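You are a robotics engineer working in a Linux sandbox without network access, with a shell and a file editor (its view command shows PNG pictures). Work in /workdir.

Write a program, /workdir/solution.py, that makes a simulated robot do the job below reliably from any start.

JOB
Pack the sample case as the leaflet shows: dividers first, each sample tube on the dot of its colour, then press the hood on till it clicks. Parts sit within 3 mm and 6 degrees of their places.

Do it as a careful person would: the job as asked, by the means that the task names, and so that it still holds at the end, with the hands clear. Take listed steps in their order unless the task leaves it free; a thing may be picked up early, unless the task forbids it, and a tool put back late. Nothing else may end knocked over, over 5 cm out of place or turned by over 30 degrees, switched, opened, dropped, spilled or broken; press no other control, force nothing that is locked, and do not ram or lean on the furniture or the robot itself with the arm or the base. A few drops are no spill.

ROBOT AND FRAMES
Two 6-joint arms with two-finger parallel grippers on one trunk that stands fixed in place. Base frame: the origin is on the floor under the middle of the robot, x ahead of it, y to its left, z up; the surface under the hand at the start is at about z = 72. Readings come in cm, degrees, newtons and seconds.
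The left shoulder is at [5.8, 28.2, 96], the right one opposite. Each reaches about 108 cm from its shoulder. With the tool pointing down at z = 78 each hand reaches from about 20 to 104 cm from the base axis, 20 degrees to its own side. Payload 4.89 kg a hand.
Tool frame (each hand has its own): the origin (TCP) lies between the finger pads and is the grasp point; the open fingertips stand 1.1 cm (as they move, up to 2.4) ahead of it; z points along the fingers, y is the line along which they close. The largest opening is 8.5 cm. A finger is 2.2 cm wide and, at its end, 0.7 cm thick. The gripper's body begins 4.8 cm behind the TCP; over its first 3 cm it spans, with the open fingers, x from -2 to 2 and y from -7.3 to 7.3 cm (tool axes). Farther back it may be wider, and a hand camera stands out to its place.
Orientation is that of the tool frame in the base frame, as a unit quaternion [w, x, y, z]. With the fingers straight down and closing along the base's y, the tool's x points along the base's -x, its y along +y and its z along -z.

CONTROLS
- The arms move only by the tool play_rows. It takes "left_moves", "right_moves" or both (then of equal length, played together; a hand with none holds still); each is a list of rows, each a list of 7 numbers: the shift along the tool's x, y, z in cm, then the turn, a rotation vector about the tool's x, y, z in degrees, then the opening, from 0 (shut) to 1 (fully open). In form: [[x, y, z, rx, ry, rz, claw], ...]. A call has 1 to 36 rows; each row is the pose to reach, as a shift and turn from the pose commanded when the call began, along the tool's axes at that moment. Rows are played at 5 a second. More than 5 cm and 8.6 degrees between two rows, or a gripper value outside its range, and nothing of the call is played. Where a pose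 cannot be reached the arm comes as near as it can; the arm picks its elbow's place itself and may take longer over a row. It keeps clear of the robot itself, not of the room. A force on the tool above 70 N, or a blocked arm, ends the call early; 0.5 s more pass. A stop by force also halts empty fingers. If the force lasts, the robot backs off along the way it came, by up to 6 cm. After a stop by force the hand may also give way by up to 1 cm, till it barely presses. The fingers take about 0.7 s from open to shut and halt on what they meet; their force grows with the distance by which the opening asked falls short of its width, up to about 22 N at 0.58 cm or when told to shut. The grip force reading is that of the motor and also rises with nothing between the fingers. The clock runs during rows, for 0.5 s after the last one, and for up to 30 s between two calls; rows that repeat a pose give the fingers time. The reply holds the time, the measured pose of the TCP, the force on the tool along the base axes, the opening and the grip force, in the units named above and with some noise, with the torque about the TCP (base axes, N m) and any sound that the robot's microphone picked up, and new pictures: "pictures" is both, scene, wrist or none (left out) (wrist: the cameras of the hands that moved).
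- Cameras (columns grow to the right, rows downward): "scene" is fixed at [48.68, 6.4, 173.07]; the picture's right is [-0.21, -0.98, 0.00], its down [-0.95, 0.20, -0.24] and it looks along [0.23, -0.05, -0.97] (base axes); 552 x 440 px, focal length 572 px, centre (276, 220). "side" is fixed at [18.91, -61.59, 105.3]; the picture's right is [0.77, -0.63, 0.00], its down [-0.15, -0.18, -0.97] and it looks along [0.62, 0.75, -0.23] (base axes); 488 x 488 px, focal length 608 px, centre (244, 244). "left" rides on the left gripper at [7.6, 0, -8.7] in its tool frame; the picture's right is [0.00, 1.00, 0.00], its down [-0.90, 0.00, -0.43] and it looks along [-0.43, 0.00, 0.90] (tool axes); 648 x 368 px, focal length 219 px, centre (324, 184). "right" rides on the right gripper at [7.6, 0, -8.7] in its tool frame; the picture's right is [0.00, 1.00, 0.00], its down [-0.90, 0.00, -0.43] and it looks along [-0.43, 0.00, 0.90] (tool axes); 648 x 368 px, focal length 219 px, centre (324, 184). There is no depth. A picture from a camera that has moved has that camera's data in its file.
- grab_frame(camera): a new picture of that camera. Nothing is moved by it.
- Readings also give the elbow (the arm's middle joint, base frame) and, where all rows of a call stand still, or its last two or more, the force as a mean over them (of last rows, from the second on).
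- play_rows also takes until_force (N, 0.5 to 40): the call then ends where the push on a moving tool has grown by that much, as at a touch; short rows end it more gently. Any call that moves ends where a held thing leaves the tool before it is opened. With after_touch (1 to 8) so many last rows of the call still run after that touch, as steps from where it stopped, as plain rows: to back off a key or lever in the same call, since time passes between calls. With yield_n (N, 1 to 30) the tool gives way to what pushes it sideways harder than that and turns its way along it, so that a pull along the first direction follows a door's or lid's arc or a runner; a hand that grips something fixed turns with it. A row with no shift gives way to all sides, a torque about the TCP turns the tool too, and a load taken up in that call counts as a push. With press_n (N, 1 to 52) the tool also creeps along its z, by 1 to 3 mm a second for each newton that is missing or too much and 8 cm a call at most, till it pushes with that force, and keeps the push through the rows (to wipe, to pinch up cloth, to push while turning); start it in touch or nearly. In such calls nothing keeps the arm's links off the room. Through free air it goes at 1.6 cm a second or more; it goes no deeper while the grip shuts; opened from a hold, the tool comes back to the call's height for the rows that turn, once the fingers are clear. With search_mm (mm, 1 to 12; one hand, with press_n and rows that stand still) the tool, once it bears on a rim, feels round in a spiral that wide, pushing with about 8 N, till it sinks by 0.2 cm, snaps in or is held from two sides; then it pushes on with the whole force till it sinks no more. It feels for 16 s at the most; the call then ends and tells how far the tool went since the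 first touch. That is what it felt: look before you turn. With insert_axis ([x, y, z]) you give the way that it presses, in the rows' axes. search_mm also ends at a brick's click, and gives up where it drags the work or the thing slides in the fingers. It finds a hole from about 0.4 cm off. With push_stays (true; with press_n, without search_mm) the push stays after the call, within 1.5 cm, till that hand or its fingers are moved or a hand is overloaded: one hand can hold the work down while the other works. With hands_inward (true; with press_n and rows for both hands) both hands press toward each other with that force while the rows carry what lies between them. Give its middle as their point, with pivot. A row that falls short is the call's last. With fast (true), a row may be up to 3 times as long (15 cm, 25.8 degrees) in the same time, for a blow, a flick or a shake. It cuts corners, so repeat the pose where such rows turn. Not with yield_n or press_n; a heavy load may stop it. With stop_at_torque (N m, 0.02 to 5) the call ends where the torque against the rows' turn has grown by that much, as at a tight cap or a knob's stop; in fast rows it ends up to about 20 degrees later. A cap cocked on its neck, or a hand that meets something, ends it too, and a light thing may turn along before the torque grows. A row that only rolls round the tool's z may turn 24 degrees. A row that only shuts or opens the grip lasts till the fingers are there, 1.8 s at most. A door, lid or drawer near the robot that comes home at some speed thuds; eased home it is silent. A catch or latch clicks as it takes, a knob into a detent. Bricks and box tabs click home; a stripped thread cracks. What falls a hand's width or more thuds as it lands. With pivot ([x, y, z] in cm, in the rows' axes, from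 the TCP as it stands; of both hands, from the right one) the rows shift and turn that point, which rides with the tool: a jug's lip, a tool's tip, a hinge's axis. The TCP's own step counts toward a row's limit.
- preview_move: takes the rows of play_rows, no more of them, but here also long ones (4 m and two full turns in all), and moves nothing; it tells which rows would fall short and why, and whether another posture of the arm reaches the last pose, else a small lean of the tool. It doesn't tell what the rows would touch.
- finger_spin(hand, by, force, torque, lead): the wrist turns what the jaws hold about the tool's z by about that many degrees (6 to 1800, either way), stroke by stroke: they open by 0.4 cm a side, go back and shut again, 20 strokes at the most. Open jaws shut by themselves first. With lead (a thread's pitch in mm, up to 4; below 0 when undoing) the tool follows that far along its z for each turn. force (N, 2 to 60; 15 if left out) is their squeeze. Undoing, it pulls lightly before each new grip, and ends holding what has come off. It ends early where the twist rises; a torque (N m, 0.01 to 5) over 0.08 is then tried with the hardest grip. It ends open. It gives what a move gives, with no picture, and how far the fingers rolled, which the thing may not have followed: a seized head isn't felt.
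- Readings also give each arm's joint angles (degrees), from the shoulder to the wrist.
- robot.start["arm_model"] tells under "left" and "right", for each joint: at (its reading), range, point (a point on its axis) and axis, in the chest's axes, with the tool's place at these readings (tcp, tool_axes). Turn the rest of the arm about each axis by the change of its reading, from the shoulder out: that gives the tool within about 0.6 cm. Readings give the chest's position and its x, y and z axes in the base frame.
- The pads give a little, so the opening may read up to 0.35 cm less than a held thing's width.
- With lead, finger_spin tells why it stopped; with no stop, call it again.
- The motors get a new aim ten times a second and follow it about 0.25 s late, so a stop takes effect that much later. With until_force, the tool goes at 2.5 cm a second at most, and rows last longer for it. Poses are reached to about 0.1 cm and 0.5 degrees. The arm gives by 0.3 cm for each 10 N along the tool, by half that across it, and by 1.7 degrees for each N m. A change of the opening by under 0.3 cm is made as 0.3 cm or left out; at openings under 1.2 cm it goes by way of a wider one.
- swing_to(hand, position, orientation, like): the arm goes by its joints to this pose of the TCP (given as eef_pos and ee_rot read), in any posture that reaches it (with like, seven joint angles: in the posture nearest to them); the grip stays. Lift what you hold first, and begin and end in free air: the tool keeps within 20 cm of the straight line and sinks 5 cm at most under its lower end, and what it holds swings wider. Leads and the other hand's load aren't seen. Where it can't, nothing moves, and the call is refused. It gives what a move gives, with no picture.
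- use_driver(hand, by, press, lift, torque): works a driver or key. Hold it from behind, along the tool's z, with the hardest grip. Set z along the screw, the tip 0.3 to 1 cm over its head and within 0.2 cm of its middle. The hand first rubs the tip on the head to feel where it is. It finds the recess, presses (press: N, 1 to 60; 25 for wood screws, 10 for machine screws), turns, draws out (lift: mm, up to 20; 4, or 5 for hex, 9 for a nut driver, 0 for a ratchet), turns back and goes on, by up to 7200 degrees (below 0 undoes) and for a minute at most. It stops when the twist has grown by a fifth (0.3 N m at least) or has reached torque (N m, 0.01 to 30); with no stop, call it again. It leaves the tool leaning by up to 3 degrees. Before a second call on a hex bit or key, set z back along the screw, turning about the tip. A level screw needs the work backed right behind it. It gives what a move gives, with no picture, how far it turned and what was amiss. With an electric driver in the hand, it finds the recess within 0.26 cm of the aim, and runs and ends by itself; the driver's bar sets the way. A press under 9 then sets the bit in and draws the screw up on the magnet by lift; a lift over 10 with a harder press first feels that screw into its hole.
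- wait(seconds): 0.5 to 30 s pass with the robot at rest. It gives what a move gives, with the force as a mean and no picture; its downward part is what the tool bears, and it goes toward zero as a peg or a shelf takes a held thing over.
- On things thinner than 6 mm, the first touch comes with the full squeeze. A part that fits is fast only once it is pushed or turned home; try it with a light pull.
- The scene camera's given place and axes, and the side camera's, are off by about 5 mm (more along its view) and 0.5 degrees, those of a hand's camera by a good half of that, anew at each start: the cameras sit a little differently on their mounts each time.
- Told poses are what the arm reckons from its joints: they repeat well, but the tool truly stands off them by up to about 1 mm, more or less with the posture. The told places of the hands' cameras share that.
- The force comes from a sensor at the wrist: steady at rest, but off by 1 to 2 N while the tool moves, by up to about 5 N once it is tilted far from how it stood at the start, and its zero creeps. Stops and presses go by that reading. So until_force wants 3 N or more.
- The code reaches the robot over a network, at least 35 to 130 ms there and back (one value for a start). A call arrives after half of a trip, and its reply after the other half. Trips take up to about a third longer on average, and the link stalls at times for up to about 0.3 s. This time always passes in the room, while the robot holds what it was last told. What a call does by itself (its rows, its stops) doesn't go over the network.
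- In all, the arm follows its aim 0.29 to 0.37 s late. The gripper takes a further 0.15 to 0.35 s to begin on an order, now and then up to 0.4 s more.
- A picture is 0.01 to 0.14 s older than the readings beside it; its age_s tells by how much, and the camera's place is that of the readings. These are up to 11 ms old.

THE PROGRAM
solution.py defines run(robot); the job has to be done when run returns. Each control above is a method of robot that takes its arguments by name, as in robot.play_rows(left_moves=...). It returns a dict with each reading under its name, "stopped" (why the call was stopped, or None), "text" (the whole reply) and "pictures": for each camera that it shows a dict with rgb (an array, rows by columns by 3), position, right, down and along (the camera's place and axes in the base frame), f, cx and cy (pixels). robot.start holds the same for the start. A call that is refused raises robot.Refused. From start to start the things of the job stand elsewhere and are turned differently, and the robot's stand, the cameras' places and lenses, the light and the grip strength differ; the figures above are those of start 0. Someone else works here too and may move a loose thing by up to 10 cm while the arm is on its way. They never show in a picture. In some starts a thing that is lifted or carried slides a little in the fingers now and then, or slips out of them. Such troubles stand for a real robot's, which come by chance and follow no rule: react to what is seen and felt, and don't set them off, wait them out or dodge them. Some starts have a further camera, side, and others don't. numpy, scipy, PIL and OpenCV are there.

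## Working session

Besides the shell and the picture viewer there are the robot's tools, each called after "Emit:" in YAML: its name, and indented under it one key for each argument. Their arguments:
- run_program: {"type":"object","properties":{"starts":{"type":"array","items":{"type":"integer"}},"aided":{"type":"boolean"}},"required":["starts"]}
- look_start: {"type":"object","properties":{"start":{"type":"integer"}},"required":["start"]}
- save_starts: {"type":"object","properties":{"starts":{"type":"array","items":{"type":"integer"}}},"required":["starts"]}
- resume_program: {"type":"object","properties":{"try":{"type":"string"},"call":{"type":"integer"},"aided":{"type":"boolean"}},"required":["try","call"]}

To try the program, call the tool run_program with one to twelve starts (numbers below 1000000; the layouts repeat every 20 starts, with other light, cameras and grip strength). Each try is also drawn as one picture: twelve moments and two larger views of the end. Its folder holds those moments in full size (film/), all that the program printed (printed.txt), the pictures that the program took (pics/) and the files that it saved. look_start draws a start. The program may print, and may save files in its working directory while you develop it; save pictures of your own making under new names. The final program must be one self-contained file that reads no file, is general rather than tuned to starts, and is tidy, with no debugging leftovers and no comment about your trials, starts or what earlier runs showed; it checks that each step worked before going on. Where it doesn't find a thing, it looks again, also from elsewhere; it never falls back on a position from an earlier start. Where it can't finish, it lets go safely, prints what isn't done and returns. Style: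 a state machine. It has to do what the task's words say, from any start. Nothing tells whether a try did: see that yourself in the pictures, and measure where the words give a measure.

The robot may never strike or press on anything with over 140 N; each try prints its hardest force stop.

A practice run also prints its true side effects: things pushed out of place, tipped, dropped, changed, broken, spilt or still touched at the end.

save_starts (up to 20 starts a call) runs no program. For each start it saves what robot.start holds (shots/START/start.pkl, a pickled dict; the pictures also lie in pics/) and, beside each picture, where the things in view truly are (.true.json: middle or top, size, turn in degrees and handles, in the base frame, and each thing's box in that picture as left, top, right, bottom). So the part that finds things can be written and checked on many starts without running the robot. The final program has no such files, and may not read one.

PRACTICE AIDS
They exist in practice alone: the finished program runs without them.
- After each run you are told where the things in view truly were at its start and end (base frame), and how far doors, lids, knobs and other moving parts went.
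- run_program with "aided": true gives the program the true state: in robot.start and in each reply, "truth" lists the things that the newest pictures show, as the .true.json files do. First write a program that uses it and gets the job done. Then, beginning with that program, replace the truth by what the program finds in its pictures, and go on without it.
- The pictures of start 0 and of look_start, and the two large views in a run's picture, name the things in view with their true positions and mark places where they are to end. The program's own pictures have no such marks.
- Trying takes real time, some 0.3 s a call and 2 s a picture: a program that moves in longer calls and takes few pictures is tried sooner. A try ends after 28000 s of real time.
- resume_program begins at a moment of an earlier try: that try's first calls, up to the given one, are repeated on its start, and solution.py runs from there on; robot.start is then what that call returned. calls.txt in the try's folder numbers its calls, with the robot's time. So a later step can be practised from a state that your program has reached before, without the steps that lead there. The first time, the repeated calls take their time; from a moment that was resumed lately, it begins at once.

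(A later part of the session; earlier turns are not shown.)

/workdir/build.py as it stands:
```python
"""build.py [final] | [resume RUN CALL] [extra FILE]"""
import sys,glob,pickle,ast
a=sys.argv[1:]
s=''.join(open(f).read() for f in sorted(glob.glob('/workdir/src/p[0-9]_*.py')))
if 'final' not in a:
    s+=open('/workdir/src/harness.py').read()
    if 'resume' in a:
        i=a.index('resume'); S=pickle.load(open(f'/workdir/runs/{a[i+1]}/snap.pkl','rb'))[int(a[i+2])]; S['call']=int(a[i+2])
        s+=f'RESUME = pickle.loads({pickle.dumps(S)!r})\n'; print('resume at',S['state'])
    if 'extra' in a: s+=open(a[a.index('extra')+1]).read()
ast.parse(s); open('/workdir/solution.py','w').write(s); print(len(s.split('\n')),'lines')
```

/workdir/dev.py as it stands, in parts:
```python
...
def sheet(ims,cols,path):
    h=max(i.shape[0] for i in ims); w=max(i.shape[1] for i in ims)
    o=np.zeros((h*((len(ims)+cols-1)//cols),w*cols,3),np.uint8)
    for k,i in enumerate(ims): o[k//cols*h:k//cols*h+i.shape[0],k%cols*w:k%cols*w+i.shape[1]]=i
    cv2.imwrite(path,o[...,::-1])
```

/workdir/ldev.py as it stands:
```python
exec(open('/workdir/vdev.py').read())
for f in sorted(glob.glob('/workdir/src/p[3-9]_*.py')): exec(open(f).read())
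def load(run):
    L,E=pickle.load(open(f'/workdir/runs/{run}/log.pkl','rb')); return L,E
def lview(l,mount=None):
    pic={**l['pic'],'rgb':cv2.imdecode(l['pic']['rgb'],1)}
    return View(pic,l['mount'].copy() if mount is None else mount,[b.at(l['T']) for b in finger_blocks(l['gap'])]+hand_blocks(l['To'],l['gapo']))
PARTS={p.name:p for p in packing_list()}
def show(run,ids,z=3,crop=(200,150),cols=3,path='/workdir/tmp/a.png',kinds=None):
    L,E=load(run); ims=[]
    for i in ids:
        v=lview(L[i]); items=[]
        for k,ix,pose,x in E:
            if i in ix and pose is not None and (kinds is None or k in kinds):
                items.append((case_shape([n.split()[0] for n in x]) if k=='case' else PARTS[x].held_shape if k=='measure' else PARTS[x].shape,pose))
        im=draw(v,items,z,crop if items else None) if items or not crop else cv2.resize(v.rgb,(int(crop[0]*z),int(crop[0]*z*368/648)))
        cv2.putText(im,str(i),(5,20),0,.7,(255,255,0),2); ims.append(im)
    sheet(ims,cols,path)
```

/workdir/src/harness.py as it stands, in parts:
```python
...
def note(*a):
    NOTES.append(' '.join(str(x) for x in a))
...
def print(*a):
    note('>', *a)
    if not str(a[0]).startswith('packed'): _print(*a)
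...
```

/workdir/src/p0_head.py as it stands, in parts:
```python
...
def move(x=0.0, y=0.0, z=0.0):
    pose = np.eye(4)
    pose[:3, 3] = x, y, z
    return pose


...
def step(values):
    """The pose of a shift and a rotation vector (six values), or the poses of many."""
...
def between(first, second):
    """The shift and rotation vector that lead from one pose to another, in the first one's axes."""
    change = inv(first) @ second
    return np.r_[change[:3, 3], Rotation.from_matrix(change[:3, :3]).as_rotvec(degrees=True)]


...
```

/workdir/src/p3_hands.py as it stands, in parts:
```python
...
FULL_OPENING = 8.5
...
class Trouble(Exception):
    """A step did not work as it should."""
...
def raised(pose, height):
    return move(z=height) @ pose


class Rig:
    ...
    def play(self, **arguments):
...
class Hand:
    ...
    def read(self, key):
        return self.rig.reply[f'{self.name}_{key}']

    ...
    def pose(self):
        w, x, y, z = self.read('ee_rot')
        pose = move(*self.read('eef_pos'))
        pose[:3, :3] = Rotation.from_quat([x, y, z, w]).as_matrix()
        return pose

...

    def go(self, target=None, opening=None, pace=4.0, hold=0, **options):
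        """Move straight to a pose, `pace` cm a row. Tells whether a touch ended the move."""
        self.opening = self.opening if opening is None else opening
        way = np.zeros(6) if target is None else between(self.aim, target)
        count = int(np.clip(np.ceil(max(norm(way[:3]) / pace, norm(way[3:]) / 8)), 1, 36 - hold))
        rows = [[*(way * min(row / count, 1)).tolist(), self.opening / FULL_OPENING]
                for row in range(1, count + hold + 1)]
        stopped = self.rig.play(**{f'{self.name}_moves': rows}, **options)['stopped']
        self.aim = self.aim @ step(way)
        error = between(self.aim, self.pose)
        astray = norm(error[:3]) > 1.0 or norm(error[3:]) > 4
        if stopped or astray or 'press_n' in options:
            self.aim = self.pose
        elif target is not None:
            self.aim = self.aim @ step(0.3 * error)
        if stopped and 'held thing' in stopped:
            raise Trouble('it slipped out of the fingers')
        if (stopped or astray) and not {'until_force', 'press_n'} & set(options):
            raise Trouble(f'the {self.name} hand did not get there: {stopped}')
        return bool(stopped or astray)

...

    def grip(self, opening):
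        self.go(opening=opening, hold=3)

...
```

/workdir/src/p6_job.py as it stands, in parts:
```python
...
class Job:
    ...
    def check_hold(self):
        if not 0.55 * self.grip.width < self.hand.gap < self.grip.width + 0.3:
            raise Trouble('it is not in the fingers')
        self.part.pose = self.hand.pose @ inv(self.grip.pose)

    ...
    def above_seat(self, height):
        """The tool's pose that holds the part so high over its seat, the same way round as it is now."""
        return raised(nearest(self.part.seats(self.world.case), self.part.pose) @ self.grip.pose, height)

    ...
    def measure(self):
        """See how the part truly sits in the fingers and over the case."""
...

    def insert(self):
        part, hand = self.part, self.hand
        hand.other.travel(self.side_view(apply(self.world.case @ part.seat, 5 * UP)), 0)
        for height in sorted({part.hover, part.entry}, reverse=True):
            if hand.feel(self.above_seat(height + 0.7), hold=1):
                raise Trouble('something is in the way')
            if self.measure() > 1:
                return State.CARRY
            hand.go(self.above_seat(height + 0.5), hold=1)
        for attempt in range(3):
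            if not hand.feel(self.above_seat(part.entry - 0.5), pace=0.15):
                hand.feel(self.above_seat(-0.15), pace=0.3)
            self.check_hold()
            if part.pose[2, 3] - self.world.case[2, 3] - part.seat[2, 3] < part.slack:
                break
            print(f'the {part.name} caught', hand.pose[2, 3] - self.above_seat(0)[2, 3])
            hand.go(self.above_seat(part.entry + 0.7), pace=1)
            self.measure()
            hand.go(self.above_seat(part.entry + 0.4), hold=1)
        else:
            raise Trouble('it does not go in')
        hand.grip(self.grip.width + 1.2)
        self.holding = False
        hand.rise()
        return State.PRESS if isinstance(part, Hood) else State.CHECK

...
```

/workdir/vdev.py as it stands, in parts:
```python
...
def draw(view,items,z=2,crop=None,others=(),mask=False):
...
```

```bash
cd /workdir && head -48 runs/011_start2/notes.txt | cut -c1-220; python -c "
exec(open('ldev.py').read())
show('011_start2',[6,7,8,9,10,11],z=3,crop=(200,150))"
```

```text
CHECK long divider right #42 t=121
  case [0, 1] 0.03 .88+.73 err[-0.01  0.12 -0.01] tilt 0.0/0
  refine long divider [0, 1] True .94+.83 err[-0.02  0.07  0.02] tilt 0.7/0
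  check [-0.05  0.02  0.03  0.67  0.12  0.1 ]
> packed the long divider
CHOOSE long divider right #44 t=122
LOCATE first short divider right #44 t=122
  find first short divider [2, 3] True 1.00+.97 1.00+.99 .43+.00 err[ 0.01 -0.01  0.03] tilt 0.3/0
PICK first short divider right #47 t=131
   #49 r [ 58.14 -25.18  78.9 ] F [0.2, -0.2, 0.7] T [0.03, 0.03, 0.01] gap 1.77  []
  refine first short divider [4] True .98+1.00 err[ 0.01 -0.03  0.04] tilt 0.4/0
   #51 r [ 58.17 -25.13  75.93] F [0.6, -0.2, 0.9] T [0.02, 0.07, 0.01] gap 1.77  []
CARRY first short divider right #52 t=141
  case [5] 0.07 .93+.88 err[ 0.06  0.12 -0.01] tilt 0.0/0
INSERT first short divider right #54 t=147
   #56 r [65.5   3.47 79.14] F [0.4, -0.6, 0.7] T [0.07, 0.06, 0.02] gap 0.27  []
  case [6, 7] 0.02 .75+.63 err[ 0.08  0.12 -0.01] tilt 0.0/0
  measure [6, 7] 0.82+0.24 0.80+0.26 slid [ 0.   -0.03 -0.03 -0.31 -1.06  0.36] off seat [-0.   -0.03  3.28 -0.32 -1.06  0.2 ] err[ 0.03  0.09 -0.03] tilt 1.1/0
   #60 r [65.62  3.44 78.52] F [0.0, 0.0, 1.2] T [0.06, 0.06, 0.02] gap 0.27 stopped in row 6 (right hand): the force on the tool changed by as muc []
> the first short divider caught 2.674482669047478
  case [8, 9] 0.02 .76+.65 err[ 0.06  0.12 -0.01] tilt 0.0/0
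  measure [8, 9] 0.77+0.28 0.83+0.30 slid [-0.03  0.01  0.01 -0.29  0.27 -0.05] off seat [-0.05 -0.02  3.3  -0.18  0.14 -0.25] err[-0.01 -0.   -0.01] tilt 0.2/1
   #65 r [65.59  3.45 78.5 ] F [0.4, 0.0, 1.0] T [-0.01, 0.12, 0.02] gap 0.27 stopped in row 5 (right hand): the force on the tool changed by as muc []
> the first short divider caught 2.6508949220371676
  case [10, 11] 0.03 .80+.65 err[ 0.04  0.09 -0.01] tilt 0.0/0
  measure [10, 11] 0.82+0.24 0.86+0.26 slid [ 0.01 -0.05  0.03 -0.06 -0.68 -0.18] off seat [ 0.05 -0.03  3.33 -0.11 -0.99 -0.07] err[-0.05  0.06  0.02] tilt 1.0/0
   #70 r [65.61  3.45 77.94] F [0.5, -1.2, 0.5] T [0.08, 0.09, 0.02] gap 0.27  []
   #71 r [65.55  3.47 77.1 ] F [0.6, -0.4, 1.2] T [0.04, 0.11, 0.03] gap 0.27 stopped in row 5 (right hand): the force on the tool changed by as muc []
> the first short divider caught 1.3082718830911517
  case [12, 13] 0.03 .77+.65 err[ 0.06  0.02 -0.01] tilt 0.0/0
  measure [12, 13] 0.79+0.23 0.73+0.28 slid [-0.15 -0.01 -0.05 -0.16 -0.12  0.35] off seat [-0.18  0.06  3.23 -0.43  0.04  0.37] err[-0.14  0.09  0.02] tilt 0.4/1
TROUBLE it does not go in
> insert first short divider: it does not go in
RECOVER first short divider right #75 t=175
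SURVEY first short divider right #77 t=178
  case [14, 15, 16, 17] 0.07 .75+.51 err[ 0.03  0.08 -0.01] tilt 0.0/0
  find first short divider [14, 15, 16, 17] False .77+.51 .69+.03 .59+-.07 
  find second short divider [14, 15, 16, 17] True .77+.51 .61+-.02 .59+-.07 .75+.66 err[0.01 0.13 0.24] tilt 1.2/0
  find third short divider [14, 15, 16, 17] True .77+.51 .59+-.02 .59+-.07 .90+.60 err[0.12 0.1  0.3 ] tilt 1.6/0
  find black tube [14, 15, 16, 17] True .78+.57 err[-0.16 -0.1   0.28] tilt 1.1/0
  find red tube [14, 15, 16, 17] True .76+.45 err[-0.02 -0.    0.13] tilt 0.2/0
  find yellow tube [14, 15, 16, 17] True .83+.50 err[ 0.01 -0.09  0.23] tilt 2.5/0
  find blue tube [14, 15, 16, 17] True .84+.62 err[-0.17 -0.09  0.25] tilt 1.2/0
  find purple tube [14, 15, 16, 17] True .72+.48 err[-0.05 -0.03  0.14] tilt 0.5/0
  find orange tube [14, 15, 16, 17] True .80+.86 err[-0.12 -0.    0.22] tilt 1.8/0
  find green tube [14, 15, 16, 17] True .83+.57 err[-0.08  0.07  0.06] tilt 1.7/0
  find white tube [14, 15, 16, 17] True .73+.65 .28+.46 .15+.44 err[-0.03 -0.13  0.32] tilt 0.7/0
  find hood [14, 15, 16, 17] True .69+.76 .69+.75 .69+.76 .69+.76 .38+.40 err[-0.16  0.   -0.11] tilt 0.4/0
```

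View /workdir/tmp/a.png

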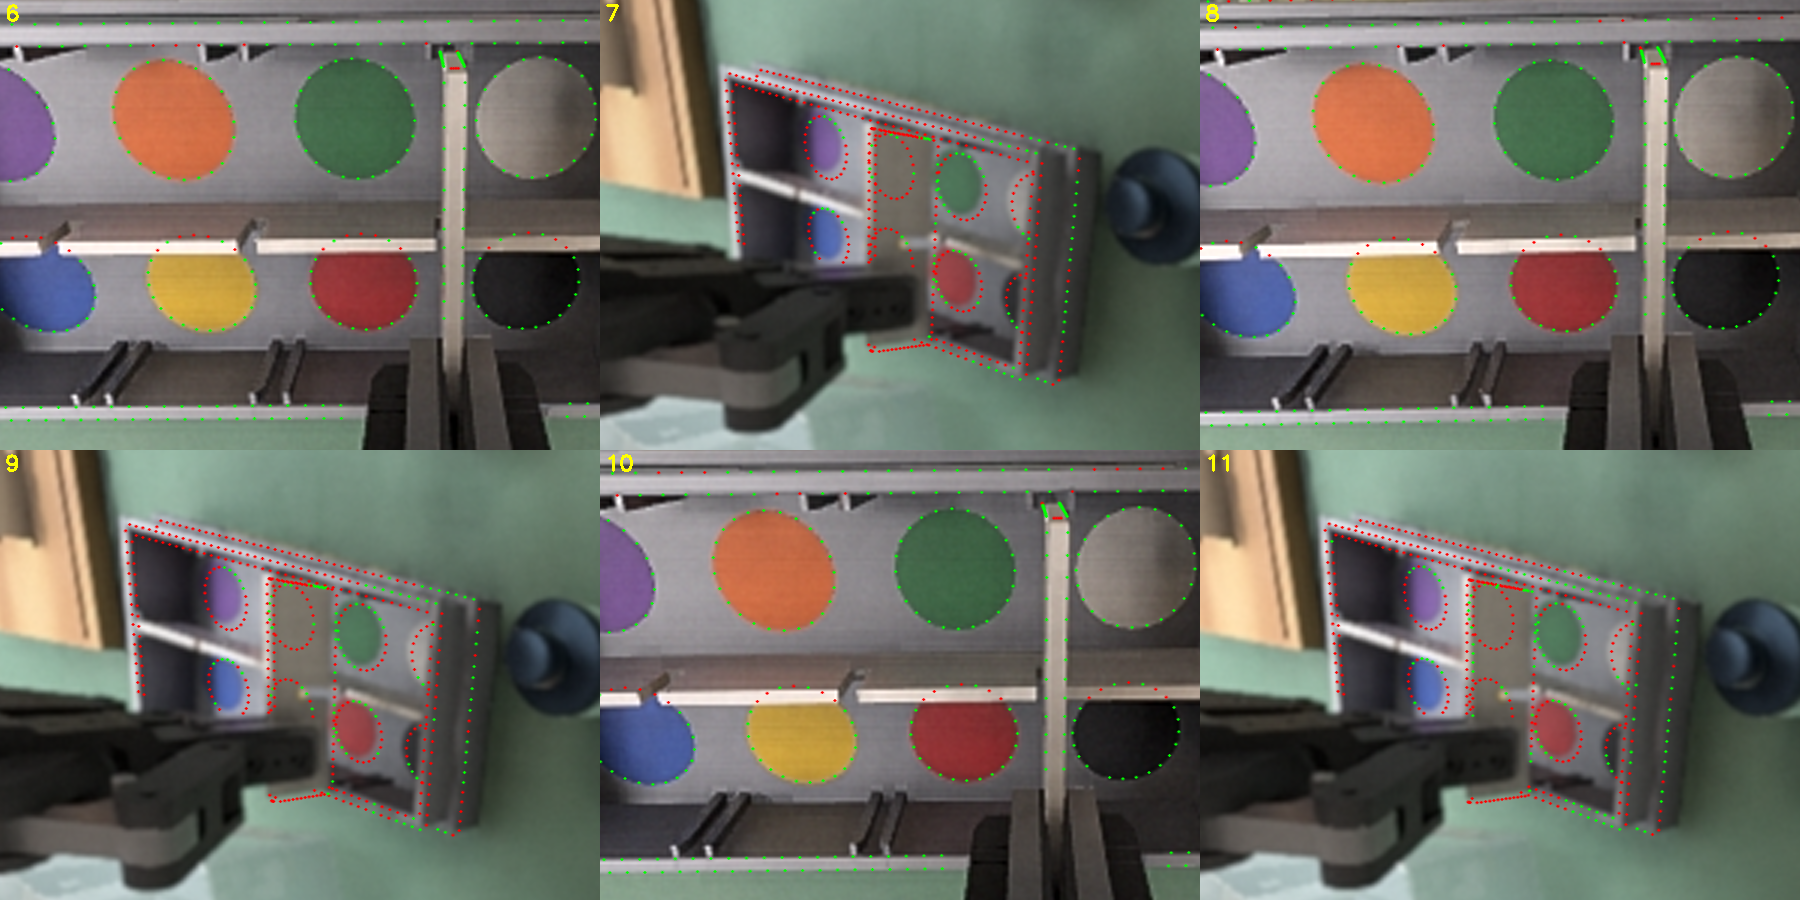

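```bash
cd /workdir && python - <<'E'
p='src/p3_hands.py'; s=open(p).read()
old=s[s.index("    def go(self, target=None"):s.index("    def grip(self, opening):")]
new='''    def follow(self, poses, **options):
        """Move through some poses, a row each. Tells whether a touch ended the move."""
        rows = [[*between(self.aim, pose).tolist(), self.opening / FULL_OPENING] for pose in poses]
        stopped = self.rig.play(**{f'{self.name}_moves': rows}, **options)['stopped']
        error = between(poses[-1], self.pose)
        astray = norm(error[:3]) > 1.0 or norm(error[3:]) > 4
        if stopped or astray or 'press_n' in options:
            self.aim = self.pose
        elif np.any(np.abs(rows)[:, :6] > 1e-6):
            self.aim = poses[-1] @ step(0.3 * error)
        if stopped and 'held thing' in stopped:
            raise Trouble('it slipped out of the fingers')
        if (stopped or astray) and not {'until_force', 'press_n'} & set(options):
            raise Trouble(f'the {self.name} hand did not get there: {stopped}')
        return bool(stopped or astray)

    def go(self, target=None, opening=None, pace=4.0, hold=0, **options):
        """Move straight to a pose, `pace` cm a row, and stay there for `hold` rows."""
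        self.opening = self.opening if opening is None else opening
        way = np.zeros(6) if target is None else between(self.aim, target)
        count = int(np.clip(np.ceil(max(norm(way[:3]) / pace, norm(way[3:]) / 8)), 1, 36 - hold))
        shares = np.minimum(np.arange(1, count + hold + 1) / count, 1)
        return self.follow(self.aim @ step(shares[:, None] * way), **options)

    def feel(self, target, force=4.0, pace=0.5, **options):
        """Move slowly to a pose; tells whether something was met on the way."""
        return self.go(target, pace=pace, until_force=force, **options)

    def jiggle(self, directions, width):
        """Bear down lightly and slide to and fro, so that a part that has caught on an edge drops in."""
        shifts = [share * width * way for way in directions for share in (0.5, 1, 1, 0, -1, -1, -0.5, 0)]
        self.follow([move(*shift) @ raised(self.aim, -0.1) for shift in shifts])

'''
s=s.replace(old,new)
open(p,'w').write(s)
p='src/p6_job.py'; s=open(p).read()
old=s[s.index("        for attempt in range(3):"):s.index("        hand.grip(self.grip.width + 1.2)")]
new='''        for attempt in range(3):
            if self.lower():
                break
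            hand.go(self.above_seat(part.entry + 0.7), pace=1)
            self.measure()
            hand.go(self.above_seat(part.entry + 0.4), hold=1)
        else:
            raise Trouble('it does not go in')
'''
s=s.replace(old,new)
s=s.replace('''    def insert(self):''','''    def lower(self):
        """Let the part down by feel; tells whether it reached its seat."""
        part, hand = self.part, self.hand
        for width in (0, 0.18, 0.18, 0.3, 0.3):
            if width:
                hand.jiggle(part.pose[:3, :2].T, width)
            for height, pace in ((part.entry - 0.5, 0.15), (-0.15, 0.3)):
                if self.height() > height + 0.1 and hand.feel(self.above_seat(height), pace=pace):
                    break
            self.check_hold()
            note('  height', round(self.height(), 2))
            if self.height() < part.slack:
                return True
        return False

    def height(self):
        """How high the held part is over its seat."""
        return self.hand.pose[2, 3] - self.above_seat(0)[2, 3]

    def insert(self):''')
open(p,'w').write(s)
E
python build.py resume 011_start2 54
```

```text
resume at insert
1430 lines
```

Emit:
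resume_program:
  try: "011_start2"
  call: 54
  aided: true

```text
start 2: the program ran to its end; ended at 660 s after 273 calls; force stops 0; side effects: none; picture: runs/012_start2/film.png
truly, at the start (base frame, cm): sample case middle [63.1, -0.6, 73.5], turned -94.0 degrees; long divider middle [55.7, -16.3, 73.7], turned 2.0 degrees; short divider middle [56.1, -25.2, 73.7], turned 2.0 degrees; short divider middle [56.0, -22.2, 73.7], turned 2.0 degrees; short divider middle [55.8, -19.2, 73.7], turned 2.0 degrees; sample tube middle [60.4, 14.7, 75.3], turned 135.0 degrees; sample tube middle [51.3, 6.3, 75.3], turned 79.0 degrees; sample tube middle [50.6, 30.6, 75.3], turned 34.0 degrees; sample tube middle [59.8, 21.6, 75.3], turned -103.0 degrees; sample tube middle [75.6, 8.3, 75.3], turned 86.0 degrees; sample tube middle [45.9, 20.1, 75.3], turned 180.0 degrees; sample tube middle [76.2, 16.0, 75.3], turned 23.0 degrees; sample tube middle [49.7, -2.8, 75.3], turned 101.0 degrees; case hood middle [77.4, -8.8, 76.1], turned -80.0 degrees; divider rack middle [55.9, -20.7, 72.6], turned 2.0 degrees; thumb nut middle [62.0, 30.7, 72.8], turned 0.0 degrees
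truly, at the end (base frame, cm): sample case middle [63.2, -0.6, 73.5], turned -94.0 degrees; long divider middle [63.2, -0.7, 73.7], turned 86.0 degrees; short divider middle [63.5, 3.5, 73.7], turned -4.0 degrees; short divider middle [63.2, -0.6, 73.7], turned -4.0 degrees; short divider middle [62.9, -4.8, 73.7], turned -4.0 degrees; sample tube middle [65.7, 5.4, 75.8], turned 131.0 degrees; sample tube middle [65.4, 1.4, 75.8], turned 89.0 degrees; sample tube middle [65.1, -2.9, 75.8], turned 15.0 degrees; sample tube middle [64.8, -7.0, 75.8], turned -122.0 degrees; sample tube middle [61.5, 5.8, 75.8], turned 81.0 degrees; sample tube middle [61.2, 1.6, 75.8], turned 175.0 degrees; sample tube middle [60.9, -2.6, 75.8], turned 4.0 degrees; sample tube middle [60.6, -6.8, 75.8], turned 96.0 degrees; case hood middle [63.2, -0.7, 77.8], turned -94.0 degrees; thumb nut middle [62.0, 30.7, 72.8], turned 0.0 degrees; small spring middle [70.4, 41.1, 73.0], turned 0.0 degrees
carry hood: the free hand finds no place to look from
seek hood: it is nowhere in sight
Not done: hood
calls 327 pics 110 cpu 40 t 660
```

```bash
cd /workdir && grep -v "^CHOOSE\|^PICK\|^LOCATE\|^CARRY" runs/012_start2/notes.txt | cut -c1-200 | sed 's/stopped in row \([0-9]*\).*/STOP\1/' | grep -v "^   #.*\[\]$" | head -175
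```

```text
INSERT first short divider right #54 t=147
  case [0, 1] 0.02 .75+.63 err[ 0.06  0.1  -0.01] tilt 0.0/0
  measure [0, 1] 0.85+0.25 0.85+0.27 slid [-0.   -0.04 -0.02 -0.21 -1.51  0.45] off seat [ 0.04 -0.03  3.26 -0.21 -1.51  0.25] err[-0.06  0.07  0.05] tilt 1.5/0
   #61 r [65.61  3.44 75.94] F [1.0, -0.5, 1.2] T [0.08, 0.12, 0.03] gap 0.27 STOP8
  height 0.12
CHECK first short divider right #63 t=164
  case [2, 3] 0.05 .77+.65 err[ 0.09  0.01 -0.01] tilt 0.0/0
  refine first short divider [2, 3] True .91+.83 err[ 0.    0.07 -0.01] tilt 0.6/0
  check [ 0.01 -0.04 -0.   -0.5   0.38 -0.12]
> packed the first short divider
  find second short divider [4, 5] True 1.00+.95 .72+.00 .49+.00 1.00+.98 err[ 0.02 -0.01  0.01] tilt 0.4/0
  refine second short divider [6] True 1.00+1.00 err[ 0.02 -0.02  0.05] tilt 0.1/0
  case [7] 0.02 .94+.76 err[ 0.09  0.03 -0.01] tilt 0.0/0
INSERT second short divider right #75 t=188
  case [8, 9] 0.04 .81+.49 err[ 0.06  0.01 -0.01] tilt 0.0/0
  measure [8, 9] 0.86+0.27 0.82+0.29 slid [-0.07 -0.01  0.02  0.12  0.17  0.18] off seat [-0.05 -0.06  3.29 -0.01  0.4   0.25] err[ 0.01  0.05 -0.02] tilt 0.4/0
   #82 r [65.26 -0.72 75.91] F [0.5, -0.4, 1.6] T [0.03, 0.13, 0.03] gap 0.27 STOP8
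  height 0.06
CHECK second short divider right #84 t=206
  case [10, 11] 0.04 .76+.54 err[-0.    0.02 -0.01] tilt 0.0/0
  refine second short divider [10, 11] True .94+.86 err[0.03 0.09 0.  ] tilt 0.6/0
  check [ 0.03 -0.04  0.01 -0.56  0.07 -0.41]
> packed the second short divider
  find third short divider [12, 13] True 1.00+.93 .70+.01 .66+.00 .73+.00 1.00+.99 err[ 0.09 -0.02  0.01] tilt 0.4/0
  refine third short divider [14] True .98+.99 err[ 0.09 -0.    0.05] tilt 0.2/0
  case [15] 0.02 .92+.75 err[-0.01  0.02 -0.01] tilt 0.0/0
INSERT third short divider right #96 t=229
  case [16, 17] 0.06 .84+.50 err[-0.06 -0.01 -0.01] tilt 0.0/0
  measure [16, 17] 0.91+0.30 0.91+0.31 slid [-0.03 -0.04 -0.    0.13 -1.16  0.42] off seat [ 0.    0.01  3.32  0.12 -0.93  0.32] err[-0.07  0.01 -0.09] tilt 0.9/0
   #103 r [65.01 -4.91 75.89] F [1.0, -0.5, 1.0] T [0.06, 0.11, 0.03] gap 0.27 STOP8
  height 0.07
CHECK third short divider right #105 t=247
  case [18, 19] 0.08 .86+.47 err[ 0.    0.04 -0.01] tilt 0.0/0
  refine third short divider [18, 19] True .85+.87 err[-0.    0.03  0.04] tilt 1.0/0
  check [-0.04 -0.03  0.05 -0.5   0.86 -0.42]
> packed the third short divider
  find black tube [20, 21] True .73+.87 err[-0.02 -0.09 -0.08] tilt 1.1/0
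  refine black tube [22] True .73+.96 err[ 0.02 -0.09 -0.2 ] tilt 1.1/0
  case [23] 0.19 .88+.72 err[-0.08 -0.1  -0.01] tilt 0.0/0
INSERT black tube left #117 t=269
  case [24, 25] 0.03 .90+.61 err[-0.07 -0.08 -0.01] tilt 0.0/0
  measure [24, 25] 0.72+0.50 0.71+0.51 slid [-0.07  0.04  0.1   0.24 -0.26  0.  ] off seat [-0.09  0.01  7.33  0.09 -0.05  0.1 ] err[-0.07 -0.02 -0.05] tilt 0.1/1
  case [26, 27] 0.03 .89+.56 err[-0.05 -0.06 -0.01] tilt 0.0/0
  measure [26, 27] 0.75+0.58 0.75+0.61 slid [ 0.07  0.05  0.07  0.59 -0.85  0.04] off seat [ 0.1   0.03  3.39  0.68 -0.9   0.09] err[-0.04 -0.06  0.  ] tilt 1.1/1
   #128 l [65.88  5.42 80.15] F [-0.2, -0.4, 0.2] T [0.04, -0.06, 0.01] gap 1.59 STOP8
  height 0.1
CHECK black tube left #130 t=290
  case [28, 29] 0.02 .89+.56 err[-0.07 -0.06 -0.01] tilt 0.0/0
  refine black tube [28, 29] True .79+.91 err[-0.04  0.02 -0.06] tilt 0.6/0
  check [-0.07 -0.05  0.02  0.08  0.56 -0.  ]
> packed the black tube
  find red tube [30, 31] True .77+.74 err[ 0.04 -0.06 -0.1 ] tilt 0.3/0
  refine red tube [32] True .76+.97 err[ 0.03 -0.09 -0.14] tilt 0.7/0
  case [33] 0.06 .89+.80 err[-0.06 -0.12 -0.01] tilt 0.0/0
INSERT red tube left #142 t=312
  case [34, 35] 0.06 .88+.60 err[-0.05 -0.07 -0.01] tilt 0.0/0
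  measure [34, 35] 0.68+0.58 0.48+0.69 slid [-0.02  0.01  0.12 -0.08 -0.37 -0.  ] off seat [-0.01 -0.11  7.42 -0.42 -0.43 -0.34] err[-0.06 -0.01 -0.06] tilt 0.6/1
  case [36, 37] 0.01 .88+.55 err[-0.06 -0.07 -0.01] tilt 0.0/0
  measure [36, 37] 0.78+0.62 0.75+0.62 slid [-0.07 -0.02  0.02  0.13  0.19 -0.  ] off seat [-0.04 -0.03  3.35  0.26 -0.03  0.15] err[-0.06 -0.06 -0.03] tilt 0.3/0
   #153 l [65.48  1.25 80.17] F [-0.1, -0.2, 0.8] T [0.03, -0.01, 0.02] gap 1.59 STOP8
  height 0.09
CHECK red tube left #155 t=334
  case [38, 39] 0.01 .88+.57 err[-0.06 -0.08 -0.01] tilt 0.0/0
  refine red tube [38, 39] True .82+.93 err[-0.03 -0.1  -0.04] tilt 0.2/0
  check [-0.05  0.02  0.05 -0.17  0.16 -0.  ]
> packed the red tube
  find yellow tube [40, 41] True .72+.79 err[ 0.01 -0.09  0.01] tilt 0.5/0
  refine yellow tube [42] True .70+.89 err[ 0.05 -0.14  0.  ] tilt 0.6/0
  case [43] 0.05 .87+.86 err[-0.04 -0.1  -0.01] tilt 0.0/0
INSERT yellow tube left #167 t=357
  case [44, 45] 0.05 .87+.58 err[-0.06 -0.07 -0.01] tilt 0.0/0
  measure [44, 45] 0.73+0.54 0.73+0.51 slid [-0.05  0.08 -0.04  0.28  0.6  -0.  ] off seat [-0.02  0.03  7.31  0.05  0.57 -0.09] err[-0.1   0.   -0.08] tilt 0.6/0
  case [46, 47] 0.03 .87+.55 err[-0.05 -0.1  -0.01] tilt 0.0/0
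  measure [46, 47] 0.82+0.44 0.84+0.52 slid [ 0.04 -0.03  0.08  0.63 -0.35 -0.54] off seat [ 0.05  0.01  3.37  0.75 -0.24 -0.59] err[-0.09 -0.09 -0.02] tilt 0.8/0
   #178 l [65.09 -2.83 80.3 ] F [0.1, 0.2, 0.0] T [-0.06, -0.02, 0.0] gap 1.59 STOP8
  height 0.12
CHECK yellow tube left #180 t=378
  case [48, 49] 0.01 .90+.58 err[-0.05 -0.09 -0.01] tilt 0.0/0
  refine yellow tube [48, 49] True .87+.82 err[-0.04 -0.09 -0.02] tilt 0.4/0
  check [ 0.01 -0.03  0.06  0.35 -0.2   0.  ]
> packed the yellow tube
  find blue tube [50, 51] True .79+.81 err[-0.05 -0.09 -0.12] tilt 1.1/0
  refine blue tube [52] True .79+.86 err[-0.07 -0.11 -0.13] tilt 1.1/0
  case [53] 0.06 .87+.85 err[-0.02 -0.12 -0.01] tilt 0.0/0
INSERT blue tube left #192 t=401
  case [54, 55] 0.05 .86+.62 err[-0.03 -0.08 -0.01] tilt 0.0/0
  measure [54, 55] 0.79+0.34 0.56+0.64 slid [ 0.09  0.05  0.09  0.22 -0.93  0.  ] off seat [ 0.1   0.08  7.36  0.51 -1.08 -0.02] err[-0.06 -0.1  -0.02] tilt 1.2/1
  case [56, 57] 0.01 .84+.57 err[-0.02 -0.08 -0.01] tilt 0.0/0
  measure [56, 57] 0.80+0.42 0.78+0.42 slid [ 0.03  0.01 -0.   -0.04 -0.28 -0.11] off seat [ 0.03 -0.    3.33 -0.2  -0.37 -0.18] err[ 0.01 -0.02 -0.05] tilt 0.4/0
   #203 l [64.86 -7.18 80.16] F [0.2, -0.4, -0.1] T [0.06, 0.06, 0.02] gap 1.59 STOP8
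  height 0.02
CHECK blue tube left #205 t=421
  case [58, 59] 0.03 .85+.61 err[-0.04 -0.1  -0.01] tilt 0.0/0
  refine blue tube [58, 59] True .89+.85 err[-0.02 -0.11 -0.04] tilt 0.6/0
  check [-0.04  0.    0.04 -0.25  0.49 -0.  ]
> packed the blue tube
  find purple tube [60, 61] True .72+.86 err[-0.04 -0.09 -0.06] tilt 1.0/0
  refine purple tube [62] True .80+.96 err[-0.01 -0.14 -0.11] tilt 0.5/0
  case [63] 0.05 .83+.72 err[-0.03 -0.12 -0.01] tilt 0.0/0
INSERT purple tube left #217 t=442
  case [64, 65] 0.04 .85+.49 err[-0.03 -0.1  -0.01] tilt 0.0/0
  measure [64, 65] 0.81+0.56 0.80+0.56 slid [-0.08  0.01  0.04 -0.09 -0.1   0.  ] off seat [-0.06 -0.06  7.29 -0.13 -0.36 -0.12] err[ 0.   -0.02 -0.09] tilt 0.4/1
  case [66, 67] 0.02 .84+.50 err[-0.03 -0.11 -0.01] tilt 0.0/0
  measure [66, 67] 0.77+0.58 0.77+0.61 slid [-0.    0.01  0.02  0.08  0.01  0.  ] off seat [ 0.   -0.02  3.32 -0.3   0.06 -0.13] err[-0.   -0.03 -0.07] tilt 0.3/0
   #228 l [60.72 -6.99 80.17] F [-0.1, -0.3, 0.0] T [0.01, -0.04, 0.01] gap 1.59 STOP8
  height 0.02
CHECK purple tube left #230 t=463
  case [68, 69] 0.02 .84+.54 err[-0.02 -0.09 -0.01] tilt 0.0/0
  refine purple tube [68, 69] True .80+.88 err[-0.05 -0.07 -0.06] tilt 0.3/0
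  check [-0.02 -0.07  0.02  0.13  0.32 -0.  ]
> packed the purple tube
  find orange tube [70, 71] True .74+.77 err[-0.06 -0.06 -0.04] tilt 0.7/0
  refine orange tube [72] True .77+.92 err[-0.08 -0.08 -0.01] tilt 0.4/0
  case [73] 0.05 .88+.66 err[-0.06 -0.12 -0.01] tilt 0.0/0
INSERT orange tube left #242 t=486
  case [74, 75] 0.06 .89+.59 err[-0.06 -0.07 -0.01] tilt 0.0/0
  measure [74, 75] 0.67+0.30 0.56+0.56 slid [0.01 0.07 0.   0.21 0.03 0.  ] off seat [ 0.05  0.06  7.25  0.18  0.14 -0.1 ] err[-0.03 -0.   -0.03] tilt 0.2/1
  case [76, 77] 0.02 .84+.56 err[-0.04 -0.06 -0.01] tilt 0.0/0
  measure [76, 77] 0.79+0.29 0.65+0.50 slid [-0.01  0.06 -0.02  0.23  0.07  0.  ] off seat [-0.01  0.07  3.34  0.41  0.21 -0.08] err[-0.06 -0.06 -0.05] tilt 0.5/1
  height 0.04
CHECK orange tube left #255 t=506
  case [78, 79] 0.04 .86+.62 err[-0.04 -0.09 -0.01] tilt 0.0/0
  refine orange tube [78, 79] True .82+.77 err[-0.   -0.04 -0.03] tilt 0.3/0
  check [-0.01 -0.02  0.06 -0.1   0.25  0.  ]
> packed the orange tube
  find green tube [80, 81] True .79+.75 err[-0.04 -0.05 -0.13] tilt 1.2/0
  refine green tube [82] True .79+.89 err[-0.07 -0.08 -0.1 ] tilt 1.1/0
  case [83] 0.06 .91+.66 err[-0.08 -0.12 -0.01] tilt 0.0/0
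INSERT green tube left #267 t=528
  case [84, 85] 0.05 .87+.72 err[-0.07 -0.08 -0.01] tilt 0.0/0
  measure [84, 85] 0.69+0.43 0.66+0.49 slid [ 0.08  0.05  0.07  0.15 -1.17  0.  ] off seat [ 0.1   0.01  7.36  0.24 -1.04  0.05] err[-0.07 -0.05 -0.03] tilt 1.1/1
  case [86, 87] 0.02 .84+.59 err[-0.06 -0.11 -0.01] tilt 0.0/0
  measure [86, 87] 0.79+0.47 0.80+0.46 slid [ 0.03 -0.06  0.02  0.18 -0.08  0.39] off seat [-0.   -0.05  3.34  0.13 -0.13  0.45] err[-0.02 -0.1  -0.05] tilt 0.2/0
   #278 l [61.33  1.55 80.2 ] F [-0.8, 0.4, 0.2] T [-0.06, -0.09, 0.02] gap 1.59 STOP8
  height 0.07
CHECK green tube left #280 t=550
  case [88, 89] 0.01 .87+.65 err[-0.06 -0.11 -0.01] tilt 0.0/0
  refine green tube [88, 89] True .79+.85 err[ 0.   -0.03 -0.06] tilt 0.2/0
  check [-0.01  0.01  0.03 -0.21  0.01  0.  ]
> packed the green tube
  find white tube [90, 91] True .72+.91 err[ 0.   -0.08  0.01] tilt 0.4/0
  refine white tube [92] True .81+.90 err[-0.02 -0.09  0.08] tilt 0.8/0
  case [93] 0.07 .92+.61 err[-0.13 -0.12 -0.01] tilt 0.0/0
INSERT white tube left #292 t=572
  case [94, 95] 0.05 .85+.73 err[-0.1  -0.07 -0.01] tilt 0.0/0
  measure [94, 95] 0.67+0.25 0.71+0.27 slid [-0.12  0.06 -0.02  0.64  0.74  0.11] off seat [-0.14  0.03  7.18  0.66  0.62  0.21] err[-0.11 -0.   -0.  ] tilt 0.9/1
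  case [96, 97] 0.04 .82+.73 err[-0.08 -0.1  -0.01] tilt 0.0/0
  measure [96, 97] 0.73+0.37 0.73+0.36 slid [ 0.05 -0.04 -0.04 -0.06 -0.05 -0.08] off seat [ 0.02 -0.05  3.3  -0.07 -0.24  0.11] err[-0.09 -0.1   0.02] tilt 0.2/1
   #303 l [61.51  5.8  80.35] F [0.3, -0.4, 0.2] T [0.01, 0.02, 0.02] gap 1.59 STOP8
  height 0.07
CHECK white tube left #305 t=593
  case [98, 99] 0.04 .83+.74 err[-0.05 -0.07 -0.01] tilt 0.0/0
  refine white tube [98, 99] True .82+.80 err[-0.02 -0.05  0.01] tilt 0.4/0
  check [-0.03 -0.02  0.09  0.24 -0.36 -0.  ]
> packed the white tube
  find hood [100, 101] True .80+.86 .50+.63 .60+.61 .50+.53 .45+.47 err[ 0.01  0.17 -0.46] tilt 0.1/0
  refine hood [102] True .94+.65 err[ 0.01  0.17 -0.43] tilt 0.2/0
  case [103] None .64+.04 .30+.08 .27+.09 .13+.09 
TROUBLE the free hand finds no place to look from
> carry hood: the free hand finds no place to look from
RECOVER hood right #317 t=619
SURVEY hood right #318 t=622
  case [104, 105, 106, 107] None .73+.10 .26+.13 .33+.13 .24+.16 
  find hood [104, 105, 106, 107] False .14+.06 .40+.07 .17+.08 .28+.04 .10+.04 .13+.06 
  find hood [108, 109] False .16+.20 .20+.19 .12+.14 .18+.18 .10+.13 .21+.08 
  find hood [109] False .16+.18 .13+.17 .16+.18 .15+.18 .09+.13 .18+.18 
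SEEK hood right #326 t=654
TROUBLE it is nowhere in sight
> seek hood: it is nowhere in sight
RECOVER hood right #326 t=654
FINISH hood right #326 t=654
> Not done: hood
```

View /workdir/runs/012_start2/film.png

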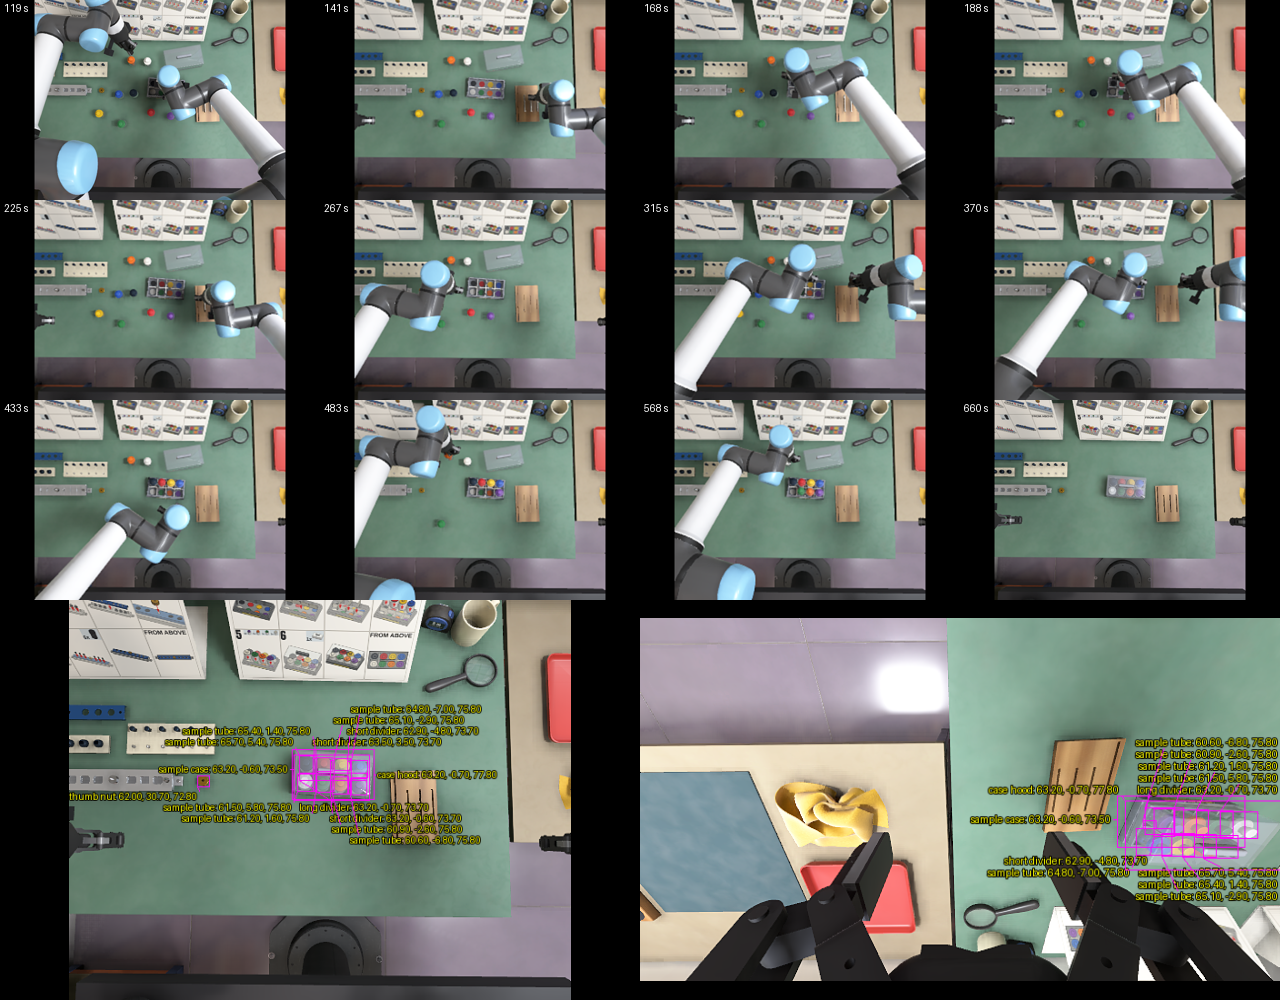

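```bash
cd /workdir && python -c "
exec(open('ldev.py').read())
L,E=load('012_start2')
ims=[]
for i in (100,102,103,106):
    v=lview(L[i]); items=[(PARTS['hood'].shape,e[2]) for e in E if i in e[1] and e[0] in('find','refine') and e[2] is not None and i<103]
    ims.append(draw(v,items,1.5))
sheet(ims,2,'tmp/a.png')
for i in (100,103,106): print([t for t in L[i]['truth'] if 'hood' in t['name']])
"; tail -22 runs/012_start2/notes.txt | grep "#" | cut -c1-200; tail -14 runs/012_start2/calls.txt | cut -c1-200
```

```text
[{'name': 'case hood', 'centre': [77.4, -8.8, 76.1], 'size': [18.0, 9.6, 8.2], 'yaw': -80.0, 'tilt': 0, 'foot_top_z': [72.0, 80.2]}]
[{'name': 'case hood', 'centre': [63.2, -0.8, 85.9], 'size': [18.0, 9.6, 8.2], 'yaw': -95.0, 'tilt': 1, 'foot_top_z': [81.7, 90.1]}]
[{'name': 'case hood', 'centre': [63.2, -0.7, 77.8], 'size': [18.0, 9.6, 8.2], 'yaw': -94.0, 'tilt': 0, 'foot_top_z': [73.7, 81.9]}]
PICK hood right #310 t=604
   #312 r [77.39 -8.6  83.58] F [0.8, -0.6, 0.5] T [0.07, 0.11, 0.01] gap 3.99  []
   #314 r [77.4  -8.68 80.63] F [0.7, -0.3, 0.3] T [0.02, 0.1, 0.02] gap 3.99  []
CARRY hood right #315 t=614
RECOVER hood right #317 t=619
SURVEY hood right #318 t=622
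CHOOSE hood right #323 t=635
LOCATE hood right #323 t=635
SEEK hood right #326 t=654
RECOVER hood right #326 t=654
FINISH hood right #326 t=654
314 612.1 s play_rows
315 614.3 s play_rows
316 616.4 s play_rows
317 618.8 s play_rows
318 621.7 s play_rows
319 625.0 s play_rows
320 627.4 s play_rows
321 630.4 s play_rows
322 632.7 s play_rows
323 635.1 s play_rows
324 647.9 s play_rows
325 651.8 s play_rows
326 654.0 s play_rows
327 660.1 s play_rows
```

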